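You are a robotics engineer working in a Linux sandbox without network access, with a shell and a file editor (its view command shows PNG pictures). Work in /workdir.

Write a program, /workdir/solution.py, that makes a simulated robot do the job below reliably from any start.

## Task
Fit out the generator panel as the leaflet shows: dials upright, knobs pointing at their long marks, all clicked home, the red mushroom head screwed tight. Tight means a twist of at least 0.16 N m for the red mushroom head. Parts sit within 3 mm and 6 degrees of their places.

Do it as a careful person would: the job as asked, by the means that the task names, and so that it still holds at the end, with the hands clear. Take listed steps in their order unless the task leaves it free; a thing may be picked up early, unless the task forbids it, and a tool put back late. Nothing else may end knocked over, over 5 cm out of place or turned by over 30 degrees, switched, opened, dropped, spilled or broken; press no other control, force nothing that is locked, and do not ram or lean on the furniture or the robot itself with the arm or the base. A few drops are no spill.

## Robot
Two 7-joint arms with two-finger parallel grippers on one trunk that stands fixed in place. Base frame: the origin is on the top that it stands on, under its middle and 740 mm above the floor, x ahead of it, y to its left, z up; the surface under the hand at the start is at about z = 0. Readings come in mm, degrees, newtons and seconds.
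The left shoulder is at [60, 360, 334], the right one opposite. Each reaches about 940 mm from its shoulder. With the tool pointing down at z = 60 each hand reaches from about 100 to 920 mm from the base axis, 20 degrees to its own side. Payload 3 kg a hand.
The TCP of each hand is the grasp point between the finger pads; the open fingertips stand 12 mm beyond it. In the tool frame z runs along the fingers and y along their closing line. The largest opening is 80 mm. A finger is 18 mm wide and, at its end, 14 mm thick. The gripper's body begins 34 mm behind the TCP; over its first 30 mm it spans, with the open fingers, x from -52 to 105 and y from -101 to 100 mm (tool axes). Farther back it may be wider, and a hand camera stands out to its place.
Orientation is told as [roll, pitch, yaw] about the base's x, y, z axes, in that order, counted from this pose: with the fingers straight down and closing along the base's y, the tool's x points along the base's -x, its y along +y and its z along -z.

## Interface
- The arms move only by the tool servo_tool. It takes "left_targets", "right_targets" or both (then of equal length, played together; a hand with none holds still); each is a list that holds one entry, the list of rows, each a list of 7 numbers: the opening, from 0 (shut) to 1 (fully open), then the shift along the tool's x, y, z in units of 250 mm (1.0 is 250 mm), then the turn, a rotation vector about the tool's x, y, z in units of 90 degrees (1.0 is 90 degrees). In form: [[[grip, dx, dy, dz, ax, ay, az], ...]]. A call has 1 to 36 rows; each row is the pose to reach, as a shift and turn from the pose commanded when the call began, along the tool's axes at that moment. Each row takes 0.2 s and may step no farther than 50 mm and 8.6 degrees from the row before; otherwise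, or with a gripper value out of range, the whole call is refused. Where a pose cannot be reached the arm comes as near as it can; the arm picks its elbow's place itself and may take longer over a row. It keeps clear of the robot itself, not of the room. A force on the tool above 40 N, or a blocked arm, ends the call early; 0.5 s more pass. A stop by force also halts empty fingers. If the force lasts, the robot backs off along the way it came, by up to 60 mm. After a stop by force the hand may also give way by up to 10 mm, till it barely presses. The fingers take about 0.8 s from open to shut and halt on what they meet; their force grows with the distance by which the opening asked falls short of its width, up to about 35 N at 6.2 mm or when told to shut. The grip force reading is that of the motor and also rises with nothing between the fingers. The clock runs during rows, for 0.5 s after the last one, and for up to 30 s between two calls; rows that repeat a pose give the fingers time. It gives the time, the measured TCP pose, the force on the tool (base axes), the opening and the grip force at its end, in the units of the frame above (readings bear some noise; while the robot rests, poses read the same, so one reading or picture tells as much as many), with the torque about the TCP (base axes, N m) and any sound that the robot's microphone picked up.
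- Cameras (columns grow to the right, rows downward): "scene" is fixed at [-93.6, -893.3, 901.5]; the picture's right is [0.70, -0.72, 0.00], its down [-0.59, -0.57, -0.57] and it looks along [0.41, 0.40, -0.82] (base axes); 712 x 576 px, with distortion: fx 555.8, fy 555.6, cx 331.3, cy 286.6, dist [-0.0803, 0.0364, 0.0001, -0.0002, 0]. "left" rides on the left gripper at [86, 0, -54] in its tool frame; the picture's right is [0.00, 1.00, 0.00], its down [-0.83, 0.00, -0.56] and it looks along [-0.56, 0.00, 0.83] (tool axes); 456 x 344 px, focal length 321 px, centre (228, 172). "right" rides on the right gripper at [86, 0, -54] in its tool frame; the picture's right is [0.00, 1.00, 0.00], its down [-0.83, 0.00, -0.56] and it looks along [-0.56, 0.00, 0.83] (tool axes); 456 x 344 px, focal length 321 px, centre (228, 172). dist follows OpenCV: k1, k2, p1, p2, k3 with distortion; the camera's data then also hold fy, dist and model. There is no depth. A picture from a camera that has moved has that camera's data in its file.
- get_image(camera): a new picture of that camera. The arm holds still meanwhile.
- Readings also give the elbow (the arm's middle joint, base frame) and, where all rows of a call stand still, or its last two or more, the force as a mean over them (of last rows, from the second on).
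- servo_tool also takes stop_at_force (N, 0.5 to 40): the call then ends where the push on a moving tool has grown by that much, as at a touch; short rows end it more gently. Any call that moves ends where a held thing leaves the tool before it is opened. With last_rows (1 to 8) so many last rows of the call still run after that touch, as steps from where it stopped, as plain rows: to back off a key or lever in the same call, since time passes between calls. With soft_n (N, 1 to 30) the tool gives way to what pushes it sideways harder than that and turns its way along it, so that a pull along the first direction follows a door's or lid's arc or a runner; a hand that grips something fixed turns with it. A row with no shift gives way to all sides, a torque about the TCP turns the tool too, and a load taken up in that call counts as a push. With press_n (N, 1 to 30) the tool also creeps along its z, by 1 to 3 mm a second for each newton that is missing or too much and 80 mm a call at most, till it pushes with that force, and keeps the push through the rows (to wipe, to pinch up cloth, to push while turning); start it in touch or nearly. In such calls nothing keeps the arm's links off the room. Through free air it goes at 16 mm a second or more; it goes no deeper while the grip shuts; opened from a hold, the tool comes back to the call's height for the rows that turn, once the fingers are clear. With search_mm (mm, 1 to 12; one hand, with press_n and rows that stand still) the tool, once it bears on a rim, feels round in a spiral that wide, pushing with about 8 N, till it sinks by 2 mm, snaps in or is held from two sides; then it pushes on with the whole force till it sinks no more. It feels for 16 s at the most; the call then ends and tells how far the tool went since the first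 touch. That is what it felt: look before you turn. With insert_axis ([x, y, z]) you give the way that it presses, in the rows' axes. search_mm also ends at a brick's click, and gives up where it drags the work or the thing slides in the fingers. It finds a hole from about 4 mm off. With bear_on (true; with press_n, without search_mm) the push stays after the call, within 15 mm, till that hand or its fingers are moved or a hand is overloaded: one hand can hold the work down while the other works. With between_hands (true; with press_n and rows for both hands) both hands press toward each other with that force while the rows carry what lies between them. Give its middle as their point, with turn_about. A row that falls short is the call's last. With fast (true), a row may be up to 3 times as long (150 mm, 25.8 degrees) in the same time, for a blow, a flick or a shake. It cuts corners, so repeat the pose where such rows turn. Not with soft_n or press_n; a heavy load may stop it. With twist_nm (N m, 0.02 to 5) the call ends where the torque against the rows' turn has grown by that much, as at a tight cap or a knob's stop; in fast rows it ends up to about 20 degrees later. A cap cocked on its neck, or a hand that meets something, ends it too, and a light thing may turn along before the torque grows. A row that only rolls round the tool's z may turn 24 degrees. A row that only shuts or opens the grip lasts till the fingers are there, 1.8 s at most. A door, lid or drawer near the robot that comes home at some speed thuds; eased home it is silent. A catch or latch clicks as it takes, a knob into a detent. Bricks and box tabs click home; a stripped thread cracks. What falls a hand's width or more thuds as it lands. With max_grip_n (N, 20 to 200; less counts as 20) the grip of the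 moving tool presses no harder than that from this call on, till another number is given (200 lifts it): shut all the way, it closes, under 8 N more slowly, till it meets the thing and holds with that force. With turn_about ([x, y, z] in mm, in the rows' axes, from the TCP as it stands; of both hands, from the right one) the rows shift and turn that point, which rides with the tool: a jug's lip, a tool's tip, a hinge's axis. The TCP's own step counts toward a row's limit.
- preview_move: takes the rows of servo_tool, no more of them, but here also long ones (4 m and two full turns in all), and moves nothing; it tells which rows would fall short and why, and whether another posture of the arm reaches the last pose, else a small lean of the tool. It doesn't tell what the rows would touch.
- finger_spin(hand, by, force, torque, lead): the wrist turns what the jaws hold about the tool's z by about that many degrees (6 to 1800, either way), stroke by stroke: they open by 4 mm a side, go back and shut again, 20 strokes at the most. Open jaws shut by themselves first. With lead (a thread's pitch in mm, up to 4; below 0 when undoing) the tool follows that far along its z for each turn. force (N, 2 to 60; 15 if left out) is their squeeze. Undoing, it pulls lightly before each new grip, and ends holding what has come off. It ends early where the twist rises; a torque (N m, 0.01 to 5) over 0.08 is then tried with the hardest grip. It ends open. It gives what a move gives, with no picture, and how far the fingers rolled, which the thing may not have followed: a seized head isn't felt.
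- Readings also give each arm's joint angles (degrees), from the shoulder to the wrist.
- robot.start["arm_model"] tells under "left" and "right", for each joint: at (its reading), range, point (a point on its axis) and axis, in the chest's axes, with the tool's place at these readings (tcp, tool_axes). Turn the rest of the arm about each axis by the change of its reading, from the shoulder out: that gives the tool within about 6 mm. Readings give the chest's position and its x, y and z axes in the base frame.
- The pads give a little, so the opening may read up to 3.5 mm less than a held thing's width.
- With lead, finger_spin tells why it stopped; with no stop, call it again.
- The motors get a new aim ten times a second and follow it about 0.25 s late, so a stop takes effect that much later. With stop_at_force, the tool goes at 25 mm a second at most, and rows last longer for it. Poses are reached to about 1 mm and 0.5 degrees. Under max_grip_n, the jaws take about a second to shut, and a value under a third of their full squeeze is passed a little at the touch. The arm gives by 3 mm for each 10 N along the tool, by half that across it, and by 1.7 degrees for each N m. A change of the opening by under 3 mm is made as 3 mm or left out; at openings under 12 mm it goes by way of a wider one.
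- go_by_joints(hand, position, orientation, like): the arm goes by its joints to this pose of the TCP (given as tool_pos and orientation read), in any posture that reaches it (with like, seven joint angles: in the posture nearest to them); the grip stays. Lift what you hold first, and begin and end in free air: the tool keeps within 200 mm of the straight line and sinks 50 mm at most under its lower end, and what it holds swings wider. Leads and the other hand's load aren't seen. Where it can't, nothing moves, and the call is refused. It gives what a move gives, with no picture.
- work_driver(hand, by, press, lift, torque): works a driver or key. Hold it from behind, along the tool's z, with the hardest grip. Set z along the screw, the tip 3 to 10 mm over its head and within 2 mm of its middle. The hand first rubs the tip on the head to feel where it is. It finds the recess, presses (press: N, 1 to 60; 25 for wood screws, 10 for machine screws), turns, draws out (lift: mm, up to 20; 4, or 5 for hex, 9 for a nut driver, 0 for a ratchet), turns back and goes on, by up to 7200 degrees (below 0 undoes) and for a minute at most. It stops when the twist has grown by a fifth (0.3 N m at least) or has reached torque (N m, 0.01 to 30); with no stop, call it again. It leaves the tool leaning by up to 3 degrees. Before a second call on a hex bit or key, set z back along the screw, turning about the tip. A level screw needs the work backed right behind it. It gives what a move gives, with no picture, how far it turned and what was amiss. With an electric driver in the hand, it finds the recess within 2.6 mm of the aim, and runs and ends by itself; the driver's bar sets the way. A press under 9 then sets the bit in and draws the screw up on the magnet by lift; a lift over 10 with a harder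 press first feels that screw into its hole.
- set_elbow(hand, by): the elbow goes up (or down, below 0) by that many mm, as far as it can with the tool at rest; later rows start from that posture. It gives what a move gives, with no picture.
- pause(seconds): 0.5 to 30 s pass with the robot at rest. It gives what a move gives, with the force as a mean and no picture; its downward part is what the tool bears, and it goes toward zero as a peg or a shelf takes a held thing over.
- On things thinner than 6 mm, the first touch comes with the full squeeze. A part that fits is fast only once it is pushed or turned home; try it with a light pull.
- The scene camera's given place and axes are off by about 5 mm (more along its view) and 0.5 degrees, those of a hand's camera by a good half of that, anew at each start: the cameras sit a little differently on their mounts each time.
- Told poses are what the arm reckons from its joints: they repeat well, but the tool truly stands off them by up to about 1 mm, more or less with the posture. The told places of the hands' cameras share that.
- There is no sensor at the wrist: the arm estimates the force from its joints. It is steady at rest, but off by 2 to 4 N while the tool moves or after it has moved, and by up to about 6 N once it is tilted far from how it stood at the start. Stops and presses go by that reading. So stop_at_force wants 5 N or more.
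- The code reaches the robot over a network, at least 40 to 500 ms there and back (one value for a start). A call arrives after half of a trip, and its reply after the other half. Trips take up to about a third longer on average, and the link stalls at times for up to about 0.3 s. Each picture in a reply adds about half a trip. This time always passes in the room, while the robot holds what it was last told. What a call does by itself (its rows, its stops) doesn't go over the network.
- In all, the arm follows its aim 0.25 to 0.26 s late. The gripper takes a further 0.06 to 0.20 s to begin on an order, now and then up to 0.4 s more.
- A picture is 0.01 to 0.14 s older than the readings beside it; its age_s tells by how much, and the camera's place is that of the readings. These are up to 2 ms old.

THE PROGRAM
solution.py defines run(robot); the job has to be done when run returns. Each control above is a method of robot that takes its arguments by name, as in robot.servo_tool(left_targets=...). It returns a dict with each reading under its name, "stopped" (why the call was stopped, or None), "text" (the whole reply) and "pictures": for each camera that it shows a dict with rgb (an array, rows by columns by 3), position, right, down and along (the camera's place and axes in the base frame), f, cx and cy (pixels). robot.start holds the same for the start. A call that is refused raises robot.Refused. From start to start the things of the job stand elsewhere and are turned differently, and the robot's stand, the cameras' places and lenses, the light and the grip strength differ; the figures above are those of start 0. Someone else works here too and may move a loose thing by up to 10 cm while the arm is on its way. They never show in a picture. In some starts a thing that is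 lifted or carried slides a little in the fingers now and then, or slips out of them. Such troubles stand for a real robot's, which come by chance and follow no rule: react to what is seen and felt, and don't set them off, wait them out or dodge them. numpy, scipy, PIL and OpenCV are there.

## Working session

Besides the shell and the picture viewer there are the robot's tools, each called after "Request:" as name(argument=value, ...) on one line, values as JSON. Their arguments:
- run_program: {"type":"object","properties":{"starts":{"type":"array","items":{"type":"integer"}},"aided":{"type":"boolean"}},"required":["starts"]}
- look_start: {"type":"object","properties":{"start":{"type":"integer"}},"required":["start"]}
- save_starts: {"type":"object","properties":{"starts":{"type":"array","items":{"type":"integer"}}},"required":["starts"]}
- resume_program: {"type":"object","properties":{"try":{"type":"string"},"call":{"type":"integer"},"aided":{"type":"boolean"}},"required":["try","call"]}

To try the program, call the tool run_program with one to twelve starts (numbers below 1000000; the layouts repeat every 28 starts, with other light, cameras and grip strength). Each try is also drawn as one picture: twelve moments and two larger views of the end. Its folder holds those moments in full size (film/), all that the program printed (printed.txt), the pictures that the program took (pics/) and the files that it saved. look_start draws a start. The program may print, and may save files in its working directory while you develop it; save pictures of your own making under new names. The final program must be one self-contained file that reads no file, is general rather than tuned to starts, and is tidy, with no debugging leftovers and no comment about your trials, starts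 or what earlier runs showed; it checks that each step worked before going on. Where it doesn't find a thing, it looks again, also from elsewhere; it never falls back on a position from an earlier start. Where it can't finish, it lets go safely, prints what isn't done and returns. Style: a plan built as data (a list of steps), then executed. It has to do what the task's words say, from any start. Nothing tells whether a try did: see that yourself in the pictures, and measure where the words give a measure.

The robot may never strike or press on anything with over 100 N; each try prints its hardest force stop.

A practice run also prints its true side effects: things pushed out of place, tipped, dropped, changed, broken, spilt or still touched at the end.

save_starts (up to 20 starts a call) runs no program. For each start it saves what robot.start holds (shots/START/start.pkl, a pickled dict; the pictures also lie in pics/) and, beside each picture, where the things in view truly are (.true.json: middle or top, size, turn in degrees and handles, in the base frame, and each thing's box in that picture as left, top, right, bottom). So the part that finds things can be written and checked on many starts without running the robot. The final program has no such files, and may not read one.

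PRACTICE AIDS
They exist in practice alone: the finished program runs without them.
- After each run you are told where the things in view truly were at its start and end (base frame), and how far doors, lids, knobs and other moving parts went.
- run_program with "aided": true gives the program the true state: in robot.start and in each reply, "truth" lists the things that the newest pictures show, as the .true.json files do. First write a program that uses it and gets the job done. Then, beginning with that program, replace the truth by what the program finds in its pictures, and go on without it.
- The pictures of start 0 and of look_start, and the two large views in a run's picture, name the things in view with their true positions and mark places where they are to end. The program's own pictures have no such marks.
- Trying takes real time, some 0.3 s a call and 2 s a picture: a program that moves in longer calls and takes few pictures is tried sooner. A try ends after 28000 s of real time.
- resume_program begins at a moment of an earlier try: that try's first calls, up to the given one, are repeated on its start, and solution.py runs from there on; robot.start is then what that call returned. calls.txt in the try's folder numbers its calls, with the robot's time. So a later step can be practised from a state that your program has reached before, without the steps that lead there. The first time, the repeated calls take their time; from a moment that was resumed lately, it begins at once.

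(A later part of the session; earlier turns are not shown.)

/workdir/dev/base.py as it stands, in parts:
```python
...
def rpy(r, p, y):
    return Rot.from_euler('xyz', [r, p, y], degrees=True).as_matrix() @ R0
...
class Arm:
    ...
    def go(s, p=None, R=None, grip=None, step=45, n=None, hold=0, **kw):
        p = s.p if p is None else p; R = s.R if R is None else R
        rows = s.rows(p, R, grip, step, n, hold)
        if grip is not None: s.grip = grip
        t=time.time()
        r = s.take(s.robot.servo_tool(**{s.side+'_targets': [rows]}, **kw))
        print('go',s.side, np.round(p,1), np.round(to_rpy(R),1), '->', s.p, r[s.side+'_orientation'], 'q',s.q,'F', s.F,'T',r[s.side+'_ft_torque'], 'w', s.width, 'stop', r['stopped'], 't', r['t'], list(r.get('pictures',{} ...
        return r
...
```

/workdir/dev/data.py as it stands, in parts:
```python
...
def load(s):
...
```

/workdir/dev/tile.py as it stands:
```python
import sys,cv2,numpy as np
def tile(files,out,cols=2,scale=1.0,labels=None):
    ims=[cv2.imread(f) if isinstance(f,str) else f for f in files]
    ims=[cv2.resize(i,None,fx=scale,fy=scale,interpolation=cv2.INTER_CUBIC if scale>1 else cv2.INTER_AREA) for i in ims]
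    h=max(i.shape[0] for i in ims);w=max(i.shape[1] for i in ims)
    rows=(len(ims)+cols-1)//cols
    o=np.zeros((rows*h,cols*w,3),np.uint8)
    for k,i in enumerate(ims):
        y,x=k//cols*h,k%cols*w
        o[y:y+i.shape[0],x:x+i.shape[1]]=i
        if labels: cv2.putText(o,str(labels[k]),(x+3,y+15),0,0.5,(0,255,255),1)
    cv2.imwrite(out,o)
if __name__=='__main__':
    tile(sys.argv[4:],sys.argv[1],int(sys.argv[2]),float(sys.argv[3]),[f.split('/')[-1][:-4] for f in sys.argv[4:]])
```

```bash
cd /workdir; cat dev/cam.py dev/data.py dev/cal0.py dev/wire.py dev/stats.py
```

```text
import numpy as np, cv2, pickle
def axes(pic): return np.array([pic['right'],pic['down'],pic['along']],float)
def proj(pic,P):
    c=(np.asarray(P,float)-pic['position'])@axes(pic).T
    return np.stack([pic['cx']+pic['f']*c[...,0]/c[...,2],pic['cy']+pic['f']*c[...,1]/c[...,2]],-1)
def hit(pic,uv,z):
    uv=np.asarray(uv,float)
    d=np.stack([(uv[...,0]-pic['cx'])/pic['f'],(uv[...,1]-pic['cy'])/pic['f'],np.ones(uv.shape[:-1])],-1)@axes(pic)
    return pic['position']+d*((z-pic['position'][2])/d[...,2])[...,None]
def ortho(pic,x0,x1,y0,y1,z,s=4):
    xs=np.arange(x1,x0,-1/s);ys=np.arange(y1,y0,-1/s)
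    X,Y=np.meshgrid(xs,ys,indexing='ij')
    uv=(proj(pic,np.stack([X,Y,np.full_like(X,z)],-1))-0.5).astype(np.float32)
    return cv2.remap(pic['rgb'],uv[...,0],uv[...,1],cv2.INTER_CUBIC)
import glob,pickle,re
DIRS={int(re.search(r'start(\d+)',d).group(1)):d for n in('008','009','010','011') for d in glob.glob(f'/workdir/runs/{n}_start*')}
def load(s):
    pics={};T={}
    for n in [f's{k}' for k in range(6)]+[f'c{k}' for k in range(4)]+['leaf']:
        try: p,t=pickle.load(open(f'{DIRS[s]}/{n}.pkl','rb'))
        except FileNotFoundError: continue
        pics[n]=p
        for x in t: T[x['name']]=x
    return pics,T
import numpy as np,cv2,pickle,sys
from scipy.spatial.transform import Rotation as Rot
from scipy.optimize import least_squares
from data import load
def cam(pic,m):
    A=np.array([pic['right'],pic['down'],pic['along']],float)
    u,_,vt=np.linalg.svd(A);A=u@vt
    return pic['position']+m[:3]@A, Rot.from_rotvec(m[3:6],degrees=True).as_matrix()@A
def proj(pic,m,P):
    o,A=cam(pic,m);c=(P-o)@A.T
    f=pic['f']*(1+(m[6] if len(m)>6 else 0))
    return np.stack([pic['cx']-.5+f*c[...,0]/c[...,2],pic['cy']-.5+f*c[...,1]/c[...,2]],-1)
def world(pose,L):
    a=np.radians(pose[3]);c,s=np.cos(a),np.sin(a)
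    return np.stack([pose[0]+c*L[...,0]-s*L[...,1],pose[1]+s*L[...,0]+c*L[...,1],pose[2]+0*L[...,0]],-1)
def rect(u,v,h,w,n=3.):
    P=[];N=[]
    for sg in(1,-1):
        for t in np.arange(-w/2+2,w/2-1.9,n): P.append([u+sg*h/2,v+t]);N.append([sg,0])
        for t in np.linspace(-h/2+2,h/2-2,max(3,int(h/n))): P.append([u+t,v+sg*w/2]);N.append([0,sg])
    return np.array(P),np.array(N,float)
def circ(u,v,d):
    a=np.linspace(0,2*np.pi,24,endpoint=False);N=np.stack([np.cos(a),np.sin(a)],-1)
    return [u,v]+N*d/2,N
F=[]
for v in(108,34,-40): F+=[('L',rect(28,v,9.5,48)),('H',rect(58.5,v,45,45))]
for v in(116,58,0,-58,-116): F+=[('L',rect(-27.6,v,9.5,48)),('L',rect(-85.8,v,9.5,48)),('H',circ(-6,v,22.3))]
for v in(116,58,0): F+=[('H',rect(-63,v,22.3,22.3))]
PP=np.vstack([f[1][0] for f in F]);NN=np.vstack([f[1][1] for f in F]);ID=np.concatenate([[i]*len(f[1][0]) for i,f in enumerate(F)]);HOLE=np.array([F[i][0]=='H' for i in ID])
def measure(pic,m,pose,w):
    g=cv2.GaussianBlur(pic['rgb'][...,1].astype(np.float32),(0,0),0.5)
    P=world(pose,PP);uv=proj(pic,m,P);T=np.stack([-NN[:,1],NN[:,0]],-1)
    t=proj(pic,m,world(pose,PP+T*.1))-uv;n=np.stack([t[:,1],-t[:,0]],-1);n/=np.linalg.norm(n,axis=1)[:,None]
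    n*=np.sign(((proj(pic,m,world(pose,PP+NN*.1))-uv)*n).sum(1))[:,None]
    o,A=cam(pic,m);Nw=world(pose,PP+NN)-P
    ok=(uv[:,0]>6)&(uv[:,0]<449)&(uv[:,1]>6)&(uv[:,1]<337)&~((uv[:,1]>255)&(abs(uv[:,0]-228)>115))&(~HOLE|(((o-P)*Nw).sum(1)>0))
    s=np.arange(-w,w+.01,.25);S=(uv[:,None]+n[:,None]*s[:,None]).astype(np.float32)
    pr=cv2.remap(g,S[...,0],S[...,1],cv2.INTER_CUBIC);d=pr[:,4:]-pr[:,:-4];sd=s[2:-2]
    k=d[:,1:-1].argmax(1)+1;r=np.arange(len(k));a,b,c=d[r,k-1],d[r,k],d[r,k+1]
    off=sd[k]+.25*np.clip(.5*(a-c)/np.minimum(a-2*b+c,-1e-6),-1,1)
    ok&=(b>8)&(k>1)&(k<d.shape[1]-2)
    return np.where(ok)[0],(uv+n*off[:,None])[ok],n[ok]
def fit(pics,pose,withf=False):
    x=np.r_[pose,np.zeros(7),0,0]
    for w in(7,5,3,2.5):
        M=[measure(p,x[4:11],x[:4],w) for p in pics]
        def res(x):
            return np.concatenate([((proj(p,x[4:11],world(x[:4],PP[i]))-q)*n).sum(1)+np.where(HOLE[i],x[11],x[12]) for p,(i,q,n) in zip(pics,M)]+[x[4:7]/3,x[7:10]/.3,[x[10]*(10 if withf else 1e4)]])
        x=least_squares(res,x,loss='soft_l1',f_scale=.3,x_scale='jac').x
    r=res(x)
    return x,M,r
if __name__=='__main__':
    out={};rows=[]
    for s in range(28):
        pics,T=load(s);py=round((T['yellow stop collar']['centre'][1]-215+50)/100)*100-50
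        P=[pics[f'c{k}'] for k in range(4)]
        x,M,r=fit(P,[329.5,py,58,0],len(sys.argv)>1)
        print(s,np.round(x,2),len(r),'med %.2f'%np.median(abs(r)))
        out[s]=x
        for p,(i,q,n) in zip(P,M):
            uv=proj(p,x[4:11],world(x[:4],PP[i]));sc=((proj(p,x[4:11],world(x[:4],PP[i]+NN[i]))-uv)*n).sum(1)
            rows.append(np.c_[i,((q-uv)*n).sum(1)/sc,1/sc])
    pickle.dump(out,open('cal0.pkl','wb'))
    R=np.vstack(rows);i=R[:,0].astype(int)
    for k,f in enumerate(F):
        m=(ID[i]==k)&(abs(R[:,1])<1);N=NN[i[m]]
        A=np.c_[N,abs(N)] if len(f[1][0])!=24 else np.c_[N,np.ones(len(N))]
        print(f[0],f[1][0].mean(0).round(1),np.linalg.lstsq(A,R[m,1],rcond=None)[0].round(2))
from cal0 import *
from tile import tile
m=pickle.load(open('cal0.pkl','rb'))[1][4:11]
def ring(c,d,z,sq=False,yaw=0):
    if sq:
        a=np.radians(yaw+45+90*np.arange(5));r=d/2*2**.5
    else: a=np.linspace(0,2*np.pi,49);r=d/2
    return np.stack([c[0]+r*np.cos(a),c[1]+r*np.sin(a),z+0*a],-1)
def show(name,c,rings,sq=False,yaw=0,half=62,k=5,run='005_start1'):
    pic=pickle.load(open(f'../runs/{run}/{name}.pkl','rb'))[0]
    mid=proj(pic,m,np.array([c[0],c[1],np.mean([z for d,z in rings])])).round().astype(int)
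    M=np.array([[k,0,-(mid[0]-half)*k],[0,k,-(mid[1]-half)*k]],float)
    im=cv2.warpAffine(pic['rgb'][...,::-1],M,(2*half*k,2*half*k),flags=cv2.INTER_CUBIC)
    im=(255*(im/255.)**.6).astype(np.uint8)
    for d,z in rings:
        R=ring(c,d,z,sq,yaw)
        if sq: R=np.vstack([np.linspace(R[i],R[i+1],12) for i in range(4)])
        for u in proj(pic,m,R)*k+M[:,2]: cv2.circle(im,tuple(u.round().astype(int)),1,(0,255,255),-1)
    return im
if __name__=='__main__':
    ims=[show('redlamp1',(300,-643),[(22,0),(29,26),(29,31),(27,36)]),
     show('green1',(346,-571),[(22,0),(28,26),(28,35),(22,38)],True,-15),
     show('meter1',(292,-60),[(44.5,0),(48,30),(48,41)],True,14,half=88,k=3.5 and 3),
     show('knob1',(168,-144),[(30,0),(30,2),(25,19)]),
     show('mush1',(271,-127),[(22,0),(40,10),(40,20)],half=77,k=4),
     show('stud1',(390,-462),[(22,50),(22,68),(8,70),(8,80)])]
    tile(ims,'../view/a.png',3,1.0)
import json,pickle,numpy as np,cv2
def proj(pic,P):
    A=np.array([pic['right'],pic['down'],pic['along']]);c=(P-pic['position'])@A.T
    x,y=c[...,0]/c[...,2],c[...,1]/c[...,2]
    k=pic.get('dist',np.zeros(5));r=x*x+y*y;g=1+k[0]*r+k[1]*r*r
    return np.stack([pic['cx']+pic['f']*x*g,pic['cy']+pic['f']*y*g],-1)
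s=0.5
T=np.ones((200*2,300*2),np.float32)
def rect(u,v,h,w,val): T[int((100-u-h/2)*2):int((100-u+h/2)*2),int((150-v-w/2)*2):int((150-v+w/2)*2)]=val
for v in(108,34,-40): rect(58.5,v,45,45,0);rect(28,v,9.5,48,.45)
for v in(116,58,0,-58,-116):
    cv2.circle(T,((150-v)*2,106*2),22,0,-1);rect(-27.6,v,9.5,48,.45);rect(-85.8,v,9.5,48,.45)
for v in(116,58,0): rect(-63,v,22,22,0)
T=cv2.resize(T,None,fx=.25,fy=.25,interpolation=cv2.INTER_AREA)
out={}
for st in range(28):
    S=pickle.load(open(f'../shots/{st}/start.pkl','rb'));pic=S['pictures']['scene']
    best=(-1,)
    for yaw in np.arange(-20,20.1,1):
        a=np.radians(yaw);U,V=np.meshgrid(np.arange(250,-250,-2.),np.arange(400,-400,-2.),indexing='ij')
        X=330+U*np.cos(a)-V*np.sin(a);Y=-380+U*np.sin(a)+V*np.cos(a)
        uv=proj(pic,np.stack([X,Y,X*0+58],-1)).astype(np.float32)
        o=cv2.remap(pic['rgb'][...,1],uv[...,0],uv[...,1],cv2.INTER_LINEAR).astype(np.float32)
        m=cv2.matchTemplate(o,T,cv2.TM_CCOEFF_NORMED);i,j=np.unravel_index(m.argmax(),m.shape)
        if m.max()>best[0]: best=(m.max(),X[i+50,j+75],Y[i+50,j+75],yaw)
    th={}
    for c in('scene','right','left'):
        for x in json.load(open(f'../shots/{st}/pics/000_{c}.true.json'))['things']: th[x['name']]=x
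    out[st]=(best,th)
    print(st,np.round(best,2),'caddy',th.get('teal caddy',{}).get('centre'),'leaf',th.get('leaflet',{}).get('centre'))
pickle.dump(out,open('layouts.pkl','wb'))
names=[n for n in out[1][1] if n not in('leaflet',)]
for n in names:
    L=[(out[s][1][n],out[s][0]) for s in out if n in out[s][1]]
    c=np.array([x['centre'] for x,b in L]);y=np.array([x['yaw'] for x,b in L]);b=np.array([b for x,b in L])
    r=np.hypot(c[:,0]-60,c[:,1]+360);l=np.hypot(c[:,0]-60,c[:,1]-360)
    print(f'{n:25s} n{len(L)} x {c[:,0].min():.0f} {c[:,0].max():.0f} dy {(c[:,1]-b[:,2]).min():.0f} {(c[:,1]-b[:,2]).max():.0f} yaw {y.min()+90:.0f} {y.max()+90:.0f} rR {r.min():.0f} {r.max():.0f} rL {l.min():.0f} {l.max():.0f}')
```

View /workdir/start0/pics/000_scene.png

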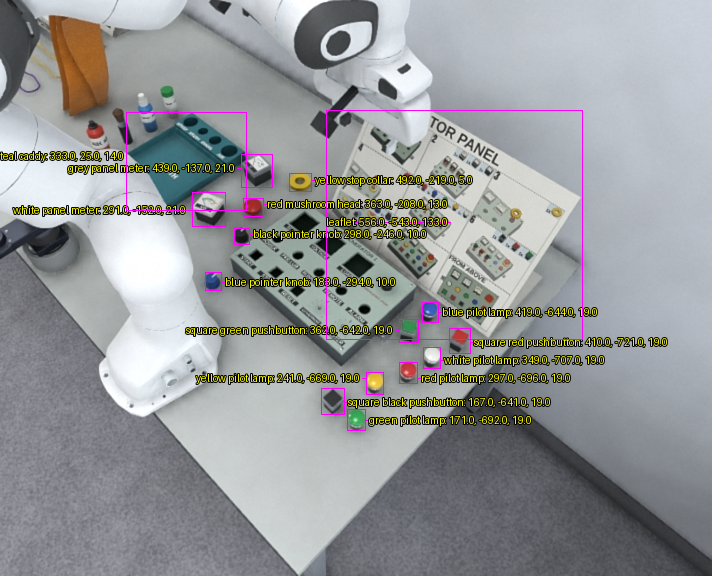

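```bash
cd /workdir/dev; python -c "
from data import load
from tile import tile
pics,T=load(1)
for k,v in T.items(): print(k,v)
tile([pics[n]['rgb'][...,::-1] for n in ['leaf','c1','s0','s1','s4','s5']],'../view/a.png',3,1.0)
"; cat tile.py
```

```text
yellow stop collar {'name': 'yellow stop collar', 'centre': [423.0, -148.0, 5.0], 'size': [48.0, 48.0, 9.0], 'yaw': -76.0, 'tilt': 0, 'foot_top_z': [0.0, 9.0]}
black panel meter {'name': 'black panel meter', 'centre': [188.0, -56.0, 21.0], 'size': [48.0, 48.0, 41.0], 'yaw': -83.0, 'tilt': 0, 'foot_top_z': [0.0, 41.0]}
grey panel meter {'name': 'grey panel meter', 'centre': [455.0, -31.0, 21.0], 'size': [48.0, 48.0, 41.0], 'yaw': -86.0, 'tilt': 0, 'foot_top_z': [0.0, 41.0]}
white panel meter {'name': 'white panel meter', 'centre': [292.0, -60.0, 21.0], 'size': [48.0, 48.0, 41.0], 'yaw': -76.0, 'tilt': 0, 'foot_top_z': [0.0, 41.0]}
white pilot lamp {'name': 'white pilot lamp', 'centre': [368.0, -622.0, 19.0], 'size': [29.0, 29.0, 38.0], 'yaw': -105.0, 'tilt': 0, 'foot_top_z': [0.0, 38.0]}
yellow pilot lamp {'name': 'yellow pilot lamp', 'centre': [176.0, -455.0, 19.0], 'size': [29.0, 29.0, 38.0], 'yaw': -76.0, 'tilt': 0, 'foot_top_z': [0.0, 38.0]}
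green pilot lamp {'name': 'green pilot lamp', 'centre': [243.0, -592.0, 19.0], 'size': [29.0, 29.0, 38.0], 'yaw': -77.0, 'tilt': 0, 'foot_top_z': [0.0, 38.0]}
blue pilot lamp {'name': 'blue pilot lamp', 'centre': [418.0, -582.0, 19.0], 'size': [29.0, 29.0, 38.0], 'yaw': -104.0, 'tilt': 0, 'foot_top_z': [0.0, 38.0]}
red pilot lamp {'name': 'red pilot lamp', 'centre': [300.0, -643.0, 19.0], 'size': [29.0, 29.0, 38.0], 'yaw': -91.0, 'tilt': 0, 'foot_top_z': [0.0, 38.0]}
square green pushbutton {'name': 'square green pushbutton', 'centre': [346.0, -571.0, 19.0], 'size': [28.0, 28.0, 38.0], 'yaw': -105.0, 'tilt': 0, 'foot_top_z': [0.0, 38.0]}
square red pushbutton {'name': 'square red pushbutton', 'centre': [421.0, -652.0, 19.0], 'size': [28.0, 28.0, 38.0], 'yaw': -76.0, 'tilt': 0, 'foot_top_z': [0.0, 38.0]}
square black pushbutton {'name': 'square black pushbutton', 'centre': [178.0, -509.0, 19.0], 'size': [28.0, 28.0, 38.0], 'yaw': -53.0, 'tilt': 0, 'foot_top_z': [0.0, 38.0]}
black pointer knob {'name': 'black pointer knob', 'centre': [168.0, -144.0, 10.0], 'size': [30.0, 30.0, 19.0], 'yaw': -125.0, 'tilt': 0, 'foot_top_z': [0.0, 19.0]}
blue pointer knob {'name': 'blue pointer knob', 'centre': [116.0, -229.0, 10.0], 'size': [30.0, 30.0, 19.0], 'yaw': -65.0, 'tilt': 0, 'foot_top_z': [0.0, 19.0]}
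red mushroom head {'name': 'red mushroom head', 'centre': [358.0, -106.0, 13.0], 'size': [40.0, 40.0, 26.0], 'yaw': -89.0, 'tilt': 0, 'foot_top_z': [0.0, 26.0]}
swab tube {'name': 'swab tube', 'centre': [433.0, 280.0, 40.0], 'size': [30.0, 30.0, 80.0], 'yaw': -90.0, 'tilt': 0, 'foot_top_z': [0.0, 80.0]}
leaflet {'name': 'leaflet', 'centre': [584.0, -394.0, 133.0], 'size': [420.0, 193.0, 265.0], 'yaw': -89.0, 'tilt': 0, 'foot_top_z': [0.0, 265.0]}
teal caddy {'name': 'teal caddy', 'centre': [333.0, 125.0, 14.0], 'size': [200.0, 245.0, 28.0], 'yaw': -90.0, 'tilt': 0, 'foot_top_z': [0.0, 28.0]}
import sys,cv2,numpy as np
def tile(files,out,cols=2,scale=1.0,labels=None):
    ims=[cv2.imread(f) if isinstance(f,str) else f for f in files]
    ims=[cv2.resize(i,None,fx=scale,fy=scale,interpolation=cv2.INTER_CUBIC if scale>1 else cv2.INTER_AREA) for i in ims]
    h=max(i.shape[0] for i in ims);w=max(i.shape[1] for i in ims)
    rows=(len(ims)+cols-1)//cols
    o=np.zeros((rows*h,cols*w,3),np.uint8)
    for k,i in enumerate(ims):
        y,x=k//cols*h,k%cols*w
        o[y:y+i.shape[0],x:x+i.shape[1]]=i
        if labels: cv2.putText(o,str(labels[k]),(x+3,y+15),0,0.5,(0,255,255),1)
    cv2.imwrite(out,o)
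if __name__=='__main__':
    tile(sys.argv[4:],sys.argv[1],int(sys.argv[2]),float(sys.argv[3]),[f.split('/')[-1][:-4] for f in sys.argv[4:]])
```

View /workdir/view/a.png

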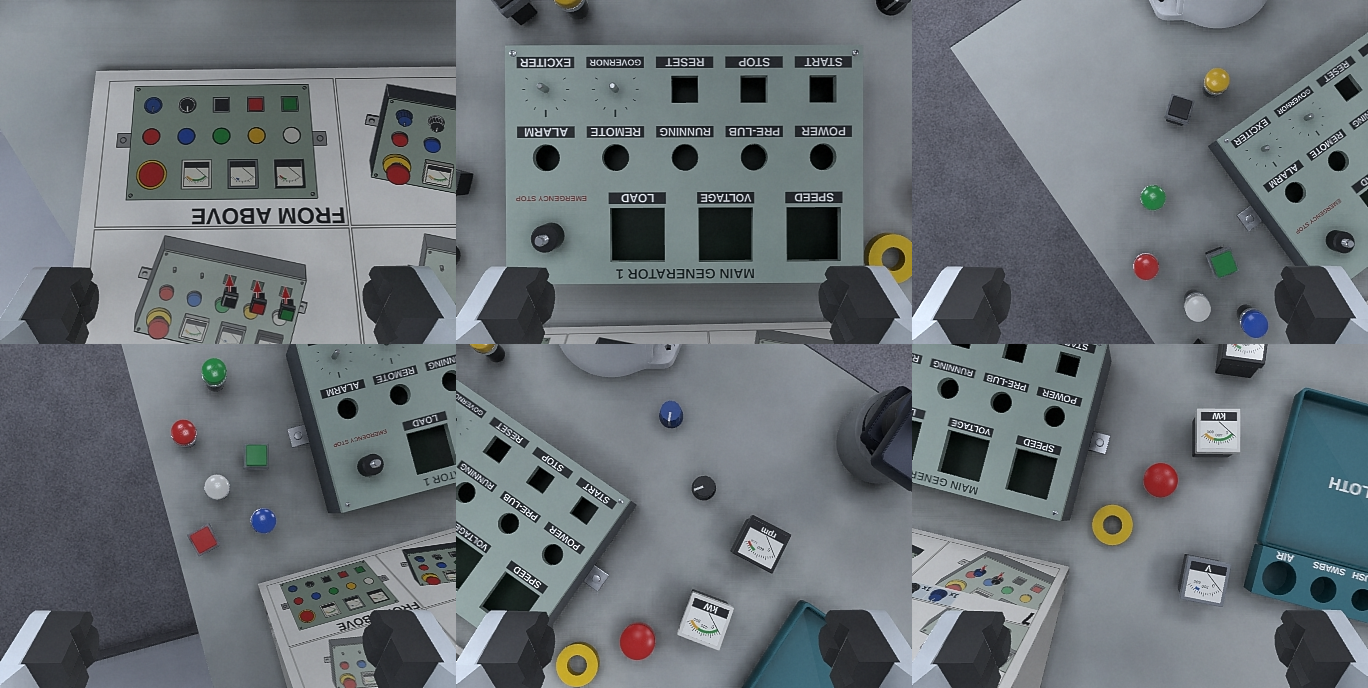

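```bash
cd /workdir; cat > dev/exp.py <<'EOF'
def truth(robot):
    T={}
    for x in robot.start.get('truth',[]): T[x['name']]=x
    return T
def say(r):
    t=r['text']
    keep=[l for l in t.split('\n') if not any(l.startswith(k) for k in('left_','right_','chest','t:','right joints','left joints'))]
    print('   TEXT:',' | '.join(keep)[:600])
def tr(a,name,tag=None):
    r=a.robot.get_image(camera=a.side)
    if tag: pickle.dump((r['pictures'][a.side],r.get('truth'),a.p,a.R),open(tag+'.pkl','wb'))
    for x in r['truth']:
        if x['name']==name: print('   TRUTH',x)
def park(robot):
    L=Arm(robot,'left');L.go([L.p[0],L.p[1],480]);L.go([450,250,480])
EOF
cat dev/base.py dev/exp.py > solution.py; cat >> solution.py <<'EOF'
def run(robot):
    park(robot)
    a=Arm(robot,'right')
    a.go([400,-350,250],rpy(0,0,0))
    def job(name,xy,yaw,zg,hole,w,depth,gyaw=0):
        print('==',name)
        a.go([*xy,160],rpy(0,0,yaw+gyaw),grip=min(1,(w+20)/80),hold=1)
        tr(a,name,name[:7]+'0')
        a.go([*xy,zg],rpy(0,0,yaw+gyaw),hold=2)
        say(a.go(grip=0,n=1,hold=2)); print(a.r['right_gripper_force'])
        a.go([*xy,160],hold=0)
        tr(a,name,name[:7]+'1')
        a.go([*hole,160],rpy(0,0,gyaw))
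        a.go([*hole,50+zg+4],rpy(0,0,gyaw),hold=2)
        tr(a,name,name[:7]+'2')
        say(a.go([*hole,50+zg-depth-3],rpy(0,0,gyaw),step=5,stop_at_force=10))
        tr(a,name,name[:7]+'3')
        say(a.go(n=3,press_n=15))
        say(a.go(n=3,press_n=28))
        tr(a,name,name[:7]+'4')
        say(a.go(grip=(w+8)/80,n=1,hold=1))
        a.go([*hole,160])
        tr(a,name,name[:7]+'5')
    job('white panel meter',(292,-60),14,44,(390,-390),48,30)
    job('red pilot lamp',(300,-643),0,39,(325,-466),29,24)
    job('square green pushbutton',(346,-571),-15,39,(390,-316),28,24)
EOF
sed -i "/square green pushbutton',(346/d" solution.py
```

```text
(no output)
```

Request:
run_program(starts=[1], aided=true)

```text
start 1: the program ran to its end; ended at 48 s after 37 calls; force stops 2, the hardest at 52 N; side effects: none; picture: runs/012_start1/film.png
truly, at the start (base frame, mm): yellow stop collar middle [423.0, -148.0, 5.0], turned -76.0 degrees; black panel meter middle [188.0, -56.0, 21.0], turned -83.0 degrees; grey panel meter middle [455.0, -31.0, 21.0], turned -86.0 degrees; white panel meter middle [292.0, -60.0, 21.0], turned -76.0 degrees; white pilot lamp middle [368.0, -622.0, 19.0], turned -105.0 degrees; yellow pilot lamp middle [176.0, -455.0, 19.0], turned -76.0 degrees; green pilot lamp middle [243.0, -592.0, 19.0], turned -77.0 degrees; blue pilot lamp middle [418.0, -582.0, 19.0], turned -104.0 degrees; red pilot lamp middle [300.0, -643.0, 19.0], turned -91.0 degrees; square green pushbutton middle [346.0, -571.0, 19.0], turned -105.0 degrees; square red pushbutton middle [421.0, -652.0, 19.0], turned -76.0 degrees; square black pushbutton middle [178.0, -509.0, 19.0], turned -53.0 degrees; black pointer knob middle [168.0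, -144.0, 10.0], turned -125.0 degrees; blue pointer knob middle [116.0, -229.0, 10.0], turned -65.0 degrees; red mushroom head middle [358.0, -106.0, 13.0], turned -89.0 degrees; leaflet middle [584.0, -394.0, 133.0], turned -89.0 degrees
truly, at the end (base frame, mm): yellow stop collar middle [423.0, -148.0, 5.0], turned -76.0 degrees; black panel meter middle [188.0, -56.0, 21.0], turned -83.0 degrees; grey panel meter middle [455.0, -31.0, 21.0], turned -86.0 degrees; white panel meter middle [390.0, -390.0, 41.0], turned -90.0 degrees; white pilot lamp middle [368.0, -622.0, 19.0], turned -105.0 degrees; yellow pilot lamp middle [176.0, -455.0, 19.0], turned -76.0 degrees; green pilot lamp middle [243.0, -592.0, 19.0], turned -77.0 degrees; blue pilot lamp middle [418.0, -582.0, 19.0], turned -104.0 degrees; red pilot lamp middle [325.0, -466.0, 45.0], turned -91.0 degrees; square green pushbutton middle [346.0, -571.0, 19.0], turned -105.0 degrees; square red pushbutton middle [421.0, -652.0, 19.0], turned -76.0 degrees; square black pushbutton middle [178.0, -509.0, 19.0], turned -53.0 degrees; black pointer knob middle [168.0, -144.0, 10.0], turned -125.0 degrees; blue pointer knob middle [116.0, -229.0, 10.0], turned -65.0 degrees; red mushroom head middle [358.0, -106.0, 13.0], turned -89.0 degrees; leaflet middle [584.0, -394.0, 133.0], turned -89.0 degrees
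2, -0.18] w 27.0 stop stopped in row 7 (right hand): the force on the tool changed by as much as was asked; the commanded pose now lies on the row's line, as far along as the tool got t 40.1 [] real 3.5
   TEXT: stopped in row 7 (right hand): the force on the tool changed by as much as was asked; the commanded pose now lies on the row's line, as far along as the tool got
   TRUTH {'name': 'red pilot lamp', 'centre': [325.0, -466.0, 47.0], 'size': [29.0, 29.0, 38.0], 'yaw': -91.0, 'tilt': 0, 'foot_top_z': [28.0, 66.0]}
go right [ 325.4 -465.5   66.5] [0.1 0.1 0.3] -> [ 326.2 -465.4   62.4] [0.1, -0.1, 0.4] q [-137.4, -4.9, 128.1, 172.3, 40.7, 6.1, -50.2] F [-3.   3.7 18. ] T [-0.24, 0.32, 0.12] w 27.4 stop stopped in row 3 (right hand): the force on the tool passed its limit at 52 N (the readings are from after the stop); the commanded pose is now the measured one t 41.6 [] real 2.3
   TEXT: heard: snap | stops so far: 1, the hardest at 52 N | stopped in row 3 (right hand): the force on the tool passed its limit at 52 N (the readings are from after the stop); the commanded pose is now the measured one
go right [ 326.2 -465.4   62.4] [ 0.1 -0.1  0.4] -> [ 326.2 -465.4   62.4] [0.1, -0.1, 0.4] q [-137.0, -4.8, 127.5, 172.4, 40.2, 6.1, -49.8] F [0.  1.3 1.6] T [0.1, 0.12, 0.0] w 27.4 stop stopped in row 2 (right hand): the force on the tool passed its limit at 40 N (the readings are from after the stop); the commanded pose is now the measured one t 42.6 [] real 1.7
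   TEXT: heard: pop | stops so far: 2, the hardest at 52 N | stopped in row 2 (right hand): the force on the tool passed its limit at 40 N (the readings are from after the stop); the commanded pose is now the measured one
   TRUTH {'name': 'red pilot lamp', 'centre': [325.0, -466.0, 45.0], 'size': [29.0, 29.0, 38.0], 'yaw': -91.0, 'tilt': 0, 'foot_top_z': [26.0, 64.0]}
go right [ 326.2 -465.4   62.4] [ 0.1 -0.1  0.4] -> [ 326.1 -465.4   62.4] [0.0, -0.1, 0.4] q [-136.9, -4.9, 127.5, 172.4, 40.2, 6.0, -49.8] F [-1.1  0.8  2.2] T [0.16, 0.08, -0.03] w 37.3 stop None t 44.5 [] real 2.6
   TEXT: heard: snap | stops so far: 2, the hardest at 52 N
go right [ 325 -466  160] [ 0.  -0.1  0.4] -> [ 324.8 -465.3  160.2] [0.1, -0.1, 0.4] q [-74.6, -54.1, 69.9, 170.8, 64.4, 57.7, -64.9] F [-0.3  0.5 -1.3] T [-0.09, -0.06, -0.14] w 37.3 stop None t 47.4 [] real 3.3
   TRUTH {'name': 'red pilot lamp', 'centre': [325.0, -466.0, 45.0], 'size': [29.0, 29.0, 38.0], 'yaw': -91.0, 'tilt': 0, 'foot_top_z': [26.0, 64.0]}
```

```bash
cd /workdir; cut -c1-420 runs/012_start1/printed.txt | sed 's/; the commanded pose.*t \([0-9.]*\) / t \1/' | grep -v 'TEXT: $'; ls runs/012_start1
```

```text
go left [484.9  -1.9 480. ] [-0.  -0.1 -0.1] -> [484.6  -1.8 480.4] [0.1, -0.1, 0.0] q [35.4, -0.7, 5.0, 97.6, -0.1, 83.1, 40.5] F [-0.2  0.6 -0.5] T [-0.09, 0.17, 0.09] w 80.0 stop None t 1.8 [] real 1.6
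go left [450 250 480] [ 0.1 -0.1  0. ] -> [450.  250.1 479.2] [0.0, -0.2, 0.0] q [27.1, -28.2, -8.8, 124.9, -4.3, 82.9, 19.8] F [2.5 1.6 0.2] T [0.05, 0.17, 0.04] w 80.0 stop None t 3.8 [] real 1.9
go right [ 400 -350  250] [0. 0. 0.] -> [ 399.6 -350.5  250. ] [-0.2, 0.1, 0.1] q [-13.5, -31.9, 16.3, 161.8, 11.0, 49.7, -6.8] F [-0.8  0.8 -0.8] T [0.03, 0.11, -0.17] w 80.0 stop None t 5.1 [] real 1.3
== white panel meter
go right [292 -60 160] [ 0.  0. 14.] -> [293.5 -59.2 161.1] [0.1, 0.0, 13.9] q [6.3, -13.9, 49.7, 158.9, 20.5, 31.8, 23.7] F [-0.3 -0.1 -0.5] T [0.02, 0.2, -0.07] w 68.0 stop None t 7.5 [] real 3.2
   TRUTH {'name': 'white panel meter', 'centre': [292.0, -60.0, 21.0], 'size': [48.0, 48.0, 41.0], 'yaw': -76.0, 'tilt': 0, 'foot_top_z': [0.0, 41.0]}
go right [292 -60  44] [ 0.  0. 14.] -> [292.  -59.3  44. ] [0.1, 0.0, 13.9] q [15.5, 17.4, 27.4, 155.3, -41.1, 11.9, 68.4] F [-2.   1.  -0.1] T [-0.02, 0.03, 0.04] w 68.0 stop None t 9.6 [] real 1.7
go right [292.  -59.3  44. ] [ 0.1  0.  13.9] -> [292.  -59.4  44. ] [0.1, 0.0, 13.9] q [15.6, 17.4, 27.3, 155.4, -41.2, 11.9, 68.5] F [-2.1  0.9  0.1] T [-0.03, 0.03, 0.03] w 47.4 stop None t 11.3 [] real 1.9
30.0
go right [292 -60 160] [ 0.1  0.  13.9] -> [291.5 -60.5 160. ] [-0.1, -0.2, 14.0] q [5.1, -14.5, 51.5, 159.2, 21.4, 31.6, 23.2] F [-0.5  0.1 -1.6] T [0.04, 0.06, -0.17] w 47.4 stop None t 12.8 [] real 2.9
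   TRUTH {'name': 'white panel meter', 'centre': [291.0, -61.0, 136.0], 'size': [48.0, 48.0, 41.0], 'yaw': -76.0, 'tilt': 0, 'foot_top_z': [116.0, 157.0]}
go right [ 390 -390  160] [0. 0. 0.] -> [ 389.6 -389.4  158.9] [0.2, 0.0, 0.0] q [-19.0, -18.2, 16.5, 168.2, 10.7, 29.8, -12.6] F [-0.3  1.5 -2. ] T [-0.16, 0.28, -0.05] w 47.4 stop None t 15.4 [] real 3.2
go right [ 390 -390   98] [0. 0. 0.] -> [ 390.7 -390.3   97.7] [0.1, 0.0, 0.0] q [-22.2, -3.4, 18.2, 168.2, 4.6, 15.1, -8.5] F [-1.6 -0.5 -1.6] T [0.23, -0.09, 0.16] w 47.4 stop None t 17.0 [] real 2.1
   TRUTH {'name': 'white panel meter', 'centre': [390.0, -391.0, 74.0], 'size': [48.0, 48.0, 41.0], 'yaw': -90.0, 'tilt': 0, 'foot_top_z': [54.0, 95.0]}
go right [ 390 -390   61] [0. 0. 0.] -> [ 391.  -389.4   66.1] [0.0, 0.2, 0.1] q [-22.5, 5.1, 14.9, 166.9, -8.9, 8.5, 1.1] F [ 3.8  3.7 -4.8] T [-0.08, 0.22, 0.08] w 47.4 stop stopped in row 8 (right hand): the force on the tool changed by as much as was asked t 19.7[] real 4.8
   TEXT: heard: snap | stopped in row 8 (right hand): the force on the tool changed by as much as was asked; the commanded pose now lies on the row's line, as far along as the tool got
   TRUTH {'name': 'white panel meter', 'centre': [390.0, -390.0, 41.0], 'size': [48.0, 48.0, 41.0], 'yaw': -90.0, 'tilt': 0, 'foot_top_z': [20.0, 61.0]}
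go right [ 391.  -389.4   66.1] [0.  0.2 0.1] -> [ 391.  -389.4   66. ] [0.0, -0.2, 0.1] q [-22.6, 5.2, 14.8, 167.0, -9.2, 7.9, 1.3] F [-0.8  6.1 11.8] T [0.0, 0.16, 0.01] w 47.4 stop None t 21.2 [] real 2.0
go right [ 391.  -389.4   66. ] [-0.  -0.2  0.1] -> [ 391.  -389.4   66. ] [0.1, -0.3, 0.1] q [-22.8, 5.3, 14.9, 167.1, -9.4, 7.6, 1.4] F [-5.1  5.7 26.5] T [0.04, 0.1, 0.03] w 47.4 stop None t 22.5 [] real 1.9
   TRUTH {'name': 'white panel meter', 'centre': [390.0, -390.0, 41.0], 'size': [48.0, 48.0, 41.0], 'yaw': -90.0, 'tilt': 0, 'foot_top_z': [20.0, 61.0]}
go right [ 391.  -389.4   66. ] [ 0.1 -0.3  0.1] -> [ 390.9 -389.4   65.9] [0.1, -0.3, 0.1] q [-22.7, 5.2, 14.9, 167.1, -9.4, 7.6, 1.4] F [-0.7  1.3 -0.3] T [-0.01, 0.08, 0.07] w 56.3 stop None t 24.9 [] real 2.6
go right [ 390 -390  160] [ 0.1 -0.3  0.1] -> [ 389.4 -390.3  152.6] [-0.2, -0.1, 0.0] q [-20.5, -17.0, 18.2, 168.4, 10.8, 28.1, -12.6] F [ 0.  -0.7 -2.8] T [0.21, 0.05, -0.19] w 56.3 stop None t 26.1 [] real 1.2
   TRUTH {'name': 'white panel meter', 'centre': [390.0, -390.0, 41.0], 'size': [48.0, 48.0, 41.0], 'yaw': -90.0, 'tilt': 0, 'foot_top_z': [20.0, 61.0]}
== red pilot lamp
go right [ 300 -643  160] [0. 0. 0.] -> [ 299.5 -643.   159.6] [-0.2, 0.0, 0.0] q [-41.8, -11.0, -8.6, 161.3, -3.6, 29.5, -47.2] F [ 0.1  1.5 -1.8] T [-0.05, 0.29, -0.03] w 49.4 stop None t 28.7 [] real 2.5
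   TRUTH {'name': 'red pilot lamp', 'centre': [300.0, -643.0, 19.0], 'size': [29.0, 29.0, 38.0], 'yaw': -91.0, 'tilt': 0, 'foot_top_z': [0.0, 38.0]}
go right [ 300 -643   39] [0. 0. 0.] -> [ 299.8 -642.2   39.4] [0.2, 0.3, 0.0] q [-42.6, 14.6, -4.7, 159.0, 9.5, 6.9, -56.5] F [-1.   0.9 -1.3] T [0.08, 0.02, 0.02] w 49.4 stop None t 30.6 [] real 1.6
go right [ 299.8 -642.2   39.4] [0.2 0.3 0. ] -> [ 299.8 -642.2   39.4] [0.2, 0.3, 0.0] q [-42.6, 14.6, -4.7, 159.0, 9.4, 6.9, -56.5] F [-0.9  0.9 -0.9] T [0.07, 0.03, 0.02] w 27.0 stop None t 32.3 [] real 2.0
30.2
go right [ 300 -643  160] [0.2 0.3 0. ] -> [ 299.7 -642.5  159.8] [0.3, 0.3, 0.0] q [-42.3, -10.9, -8.0, 161.1, -3.1, 30.2, -47.5] F [-0.7  0.  -1.5] T [0.14, 0.08, -0.29] w 26.9 stop None t 33.6 [] real 1.9
   TRUTH {'name': 'red pilot lamp', 'centre': [300.0, -643.0, 139.0], 'size': [29.0, 29.0, 38.0], 'yaw': -91.0, 'tilt': 0, 'foot_top_z': [120.0, 158.0]}
go right [ 325 -466  160] [0. 0. 0.] -> [ 325.1 -466.8  160.4] [0.1, -0.4, -0.2] q [-56.4, -34.7, 46.9, 173.9, 41.8, 39.0, -49.5] F [-0.3 -0.6 -1.5] T [0.09, 0.1, -0.03] w 26.9 stop None t 36.0 [] real 4.1
go right [ 325 -466   93] [0. 0. 0.] -> [ 325.1 -466.1   92.9] [-0.3, 0.3, -0.1] q [-70.5, -12.6, 62.3, 173.6, 41.5, 16.5, -48.9] F [-1.1 -0.5  0.5] T [0.03, 0.07, 0.04] w 26.9 stop None t 37.5 [] real 2.1
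   TRUTH {'name': 'red pilot lamp', 'centre': [325.0, -467.0, 72.0], 'size': [29.0, 29.0, 38.0], 'yaw': -91.0, 'tilt': 0, 'foot_top_z': [53.0, 91.0]}
go right [ 325 -466   62] [0. 0. 0.] -> [ 325.4 -465.5   66.5] [0.1, 0.1, 0.3] q [-121.0, -3.3, 108.9, 173.6, 30.8, 6.3, -43.1] F [ 1.8  0.1 -1.9] T [0.32, 0.02, -0.18] w 27.0 stop stopped in row 7 (right hand): the force on the tool changed by as much as was asked t 40.1[] real 3.5
   TEXT: stopped in row 7 (right hand): the force on the tool changed by as much as was asked; the commanded pose now lies on the row's line, as far along as the tool got
   TRUTH {'name': 'red pilot lamp', 'centre': [325.0, -466.0, 47.0], 'size': [29.0, 29.0, 38.0], 'yaw': -91.0, 'tilt': 0, 'foot_top_z': [28.0, 66.0]}
go right [ 325.4 -465.5   66.5] [0.1 0.1 0.3] -> [ 326.2 -465.4   62.4] [0.1, -0.1, 0.4] q [-137.4, -4.9, 128.1, 172.3, 40.7, 6.1, -50.2] F [-3.   3.7 18. ] T [-0.24, 0.32, 0.12] w 27.4 stop stopped in row 3 (right hand): the force on the tool passed its limit at 52 N (the readings are from after the stop) t 41.6[] real 2.3
   TEXT: heard: snap | stops so far: 1, the hardest at 52 N | stopped in row 3 (right hand): the force on the tool passed its limit at 52 N (the readings are from after the stop); the commanded pose is now the measured one
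go right [ 326.2 -465.4   62.4] [ 0.1 -0.1  0.4] -> [ 326.2 -465.4   62.4] [0.1, -0.1, 0.4] q [-137.0, -4.8, 127.5, 172.4, 40.2, 6.1, -49.8] F [0.  1.3 1.6] T [0.1, 0.12, 0.0] w 27.4 stop stopped in row 2 (right hand): the force on the tool passed its limit at 40 N (the readings are from after the stop) t 42.6[] real 1.7
   TEXT: heard: pop | stops so far: 2, the hardest at 52 N | stopped in row 2 (right hand): the force on the tool passed its limit at 40 N (the readings are from after the stop); the commanded pose is now the measured one
   TRUTH {'name': 'red pilot lamp', 'centre': [325.0, -466.0, 45.0], 'size': [29.0, 29.0, 38.0], 'yaw': -91.0, 'tilt': 0, 'foot_top_z': [26.0, 64.0]}
go right [ 326.2 -465.4   62.4] [ 0.1 -0.1  0.4] -> [ 326.1 -465.4   62.4] [0.0, -0.1, 0.4] q [-136.9, -4.9, 127.5, 172.4, 40.2, 6.0, -49.8] F [-1.1  0.8  2.2] T [0.16, 0.08, -0.03] w 37.3 stop None t 44.5 [] real 2.6
   TEXT: heard: snap | stops so far: 2, the hardest at 52 N
go right [ 325 -466  160] [ 0.  -0.1  0.4] -> [ 324.8 -465.3  160.2] [0.1, -0.1, 0.4] q [-74.6, -54.1, 69.9, 170.8, 64.4, 57.7, -64.9] F [-0.3  0.5 -1.3] T [-0.09, -0.06, -0.14] w 37.3 stop None t 47.4 [] real 3.3
   TRUTH {'name': 'red pilot lamp', 'centre': [325.0, -466.0, 45.0], 'size': [29.0, 29.0, 38.0], 'yaw': -91.0, 'tilt': 0, 'foot_top_z': [26.0, 64.0]}
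calls.txt
film
film.png
pics
printed.txt
red pil0.pkl
red pil1.pkl
red pil2.pkl
red pil3.pkl
red pil4.pkl
red pil5.pkl
solution.py
white p0.pkl
white p1.pkl
white p2.pkl
white p3.pkl
white p4.pkl
white p5.pkl
```

View /workdir/runs/012_start1/film.png

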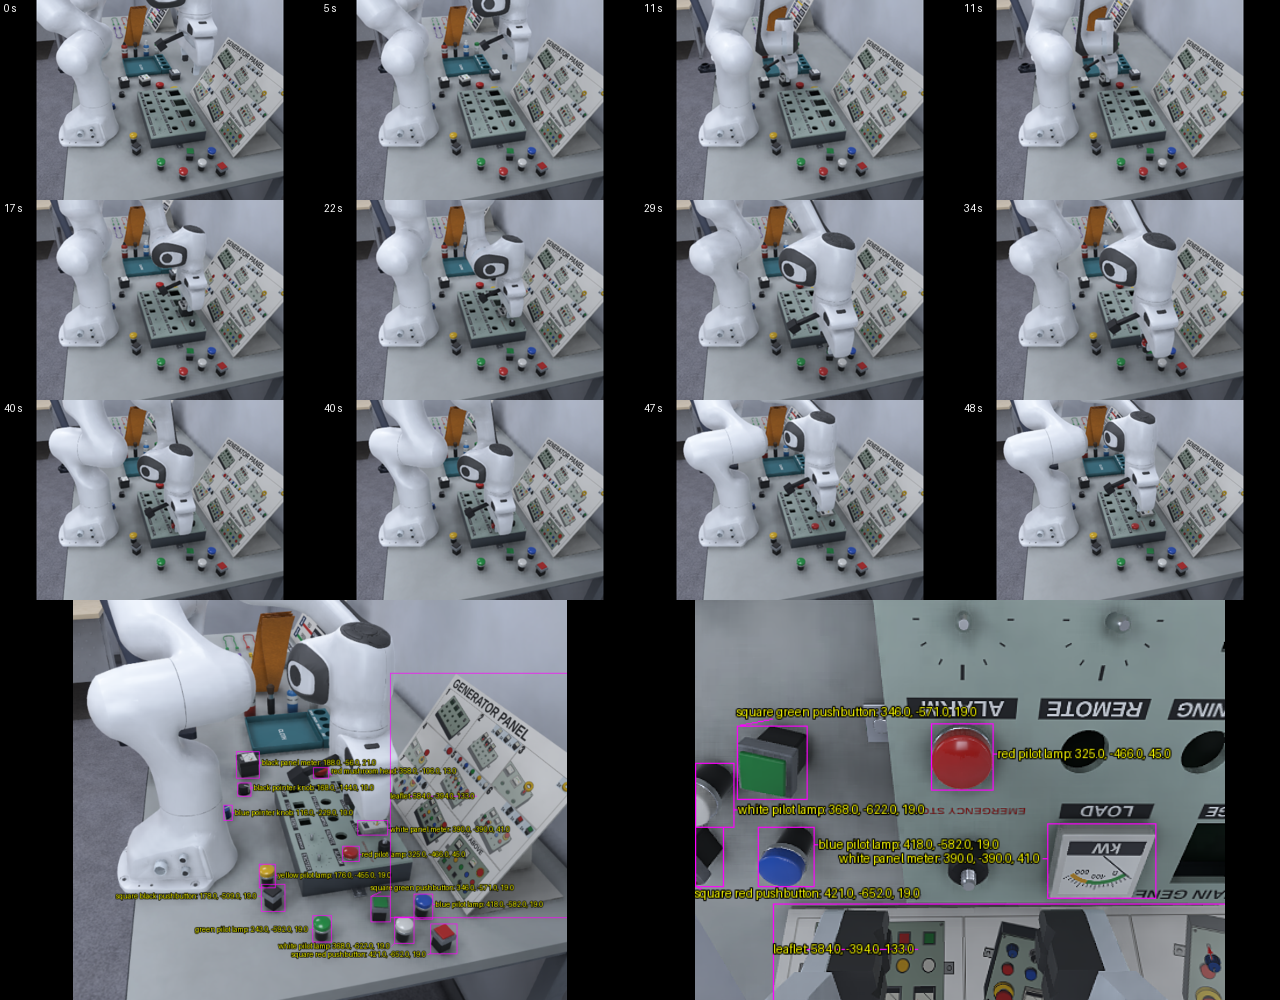

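```bash
cd /workdir
cat > dev/kin.py <<'EOF'
import numpy as np,pickle
from scipy.spatial.transform import Rotation as Rot
R0 = np.diag([-1.0, 1.0, -1.0])
def rpy(r, p, y): return Rot.from_euler('xyz', [r, p, y], degrees=True).as_matrix() @ R0
class Kin:
    def __init__(s,start,side):
        m=start['arm_model'][side]; s.m=m
EOF
python -c "
import pickle,pprint
S=pickle.load(open('shots/1/start.pkl','rb'))
print(S.keys());print(S['arm_model']['right']);print(S['arm_model']['left'])"
```

```text
dict_keys(['stopped', 'text', 't', 'left_tool_pos', 'left_orientation', 'left_contact_force', 'left_ft_torque', 'left_gripper_width', 'left_gripper_force', 'left_joint angles', 'left_elbow', 'right_tool_pos', 'right_orientation', 'right_contact_force', 'right_ft_torque', 'right_gripper_width', 'right_gripper_force', 'right_joint angles', 'right_elbow', 'chest position', 'chest axes', 'pictures', 'arm_model'])
{'at': [-23.18, -41.23, 3.88, 161.17, 2.99, 60.05, -21.9], 'range': [[-164.0, 164.0], [-99.0, 99.0], [-164.0, 164.0], [6.0, 174.0], [-164.0, 164.0], [-33.0, 179.0], [-209.0, 119.0]], 'point': [[60.0, -360.0, 0.0], [60.0, -360.0, 0.0], [-131.5, -278.0, 237.7], [-72.3, -297.3, 291.9], [276.5, -431.8, 171.5], [276.5, -431.8, 171.5], [358.2, -464.3, 64.5]], 'axis': [[0.0, 0.0, 1.0], [0.3936, 0.9193, 0.0], [-0.6059, 0.2594, 0.7521], [0.346, 0.9372, -0.0446], [0.8047, -0.3208, -0.4995], [0.3707, 0.9288, 0.0006], [0.0, 0.0007, -1.0]], 'slides': [False, False, False, False, False, False, False], 'tcp': [358.2, -464.2, -35.5], 'tool_axes': [[-1.0, -0.0025, 0.0], [-0.0025, 1.0, 0.0007], [0.0, 0.0007, -1.0]]}
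{'at': [36.35, 3.79, 4.19, 119.25, -0.45, 56.92, 40.71], 'range': [[-164.0, 164.0], [-99.0, 99.0], [-164.0, 164.0], [6.0, 174.0], [-164.0, 164.0], [-33.0, 179.0], [-209.0, 119.0]], 'point': [[60.0, 360.0, 0.0], [60.0, 360.0, 0.0], [76.8, 347.6, 315.3], [139.4, 294.1, 309.9], [417.8, 55.1, 169.8], [417.8, 55.1, 169.8], [484.6, -2.3, 62.9]], 'axis': [[0.0, 0.0, -1.0], [0.5927, 0.8054, 0.0], [-0.0532, 0.0391, -0.9978], [0.6499, 0.76, -0.0048], [-0.6356, 0.5469, 0.5449], [0.6531, 0.7572, 0.0018], [-0.002, -0.0006, 1.0]], 'slides': [False, False, False, False, False, False, False], 'tcp': [484.9, -2.2, -37.1], 'tool_axes': [[-1.0, 0.0013, -0.002], [0.0013, 1.0, 0.0006], [0.002, 0.0006, -1.0]]}
```

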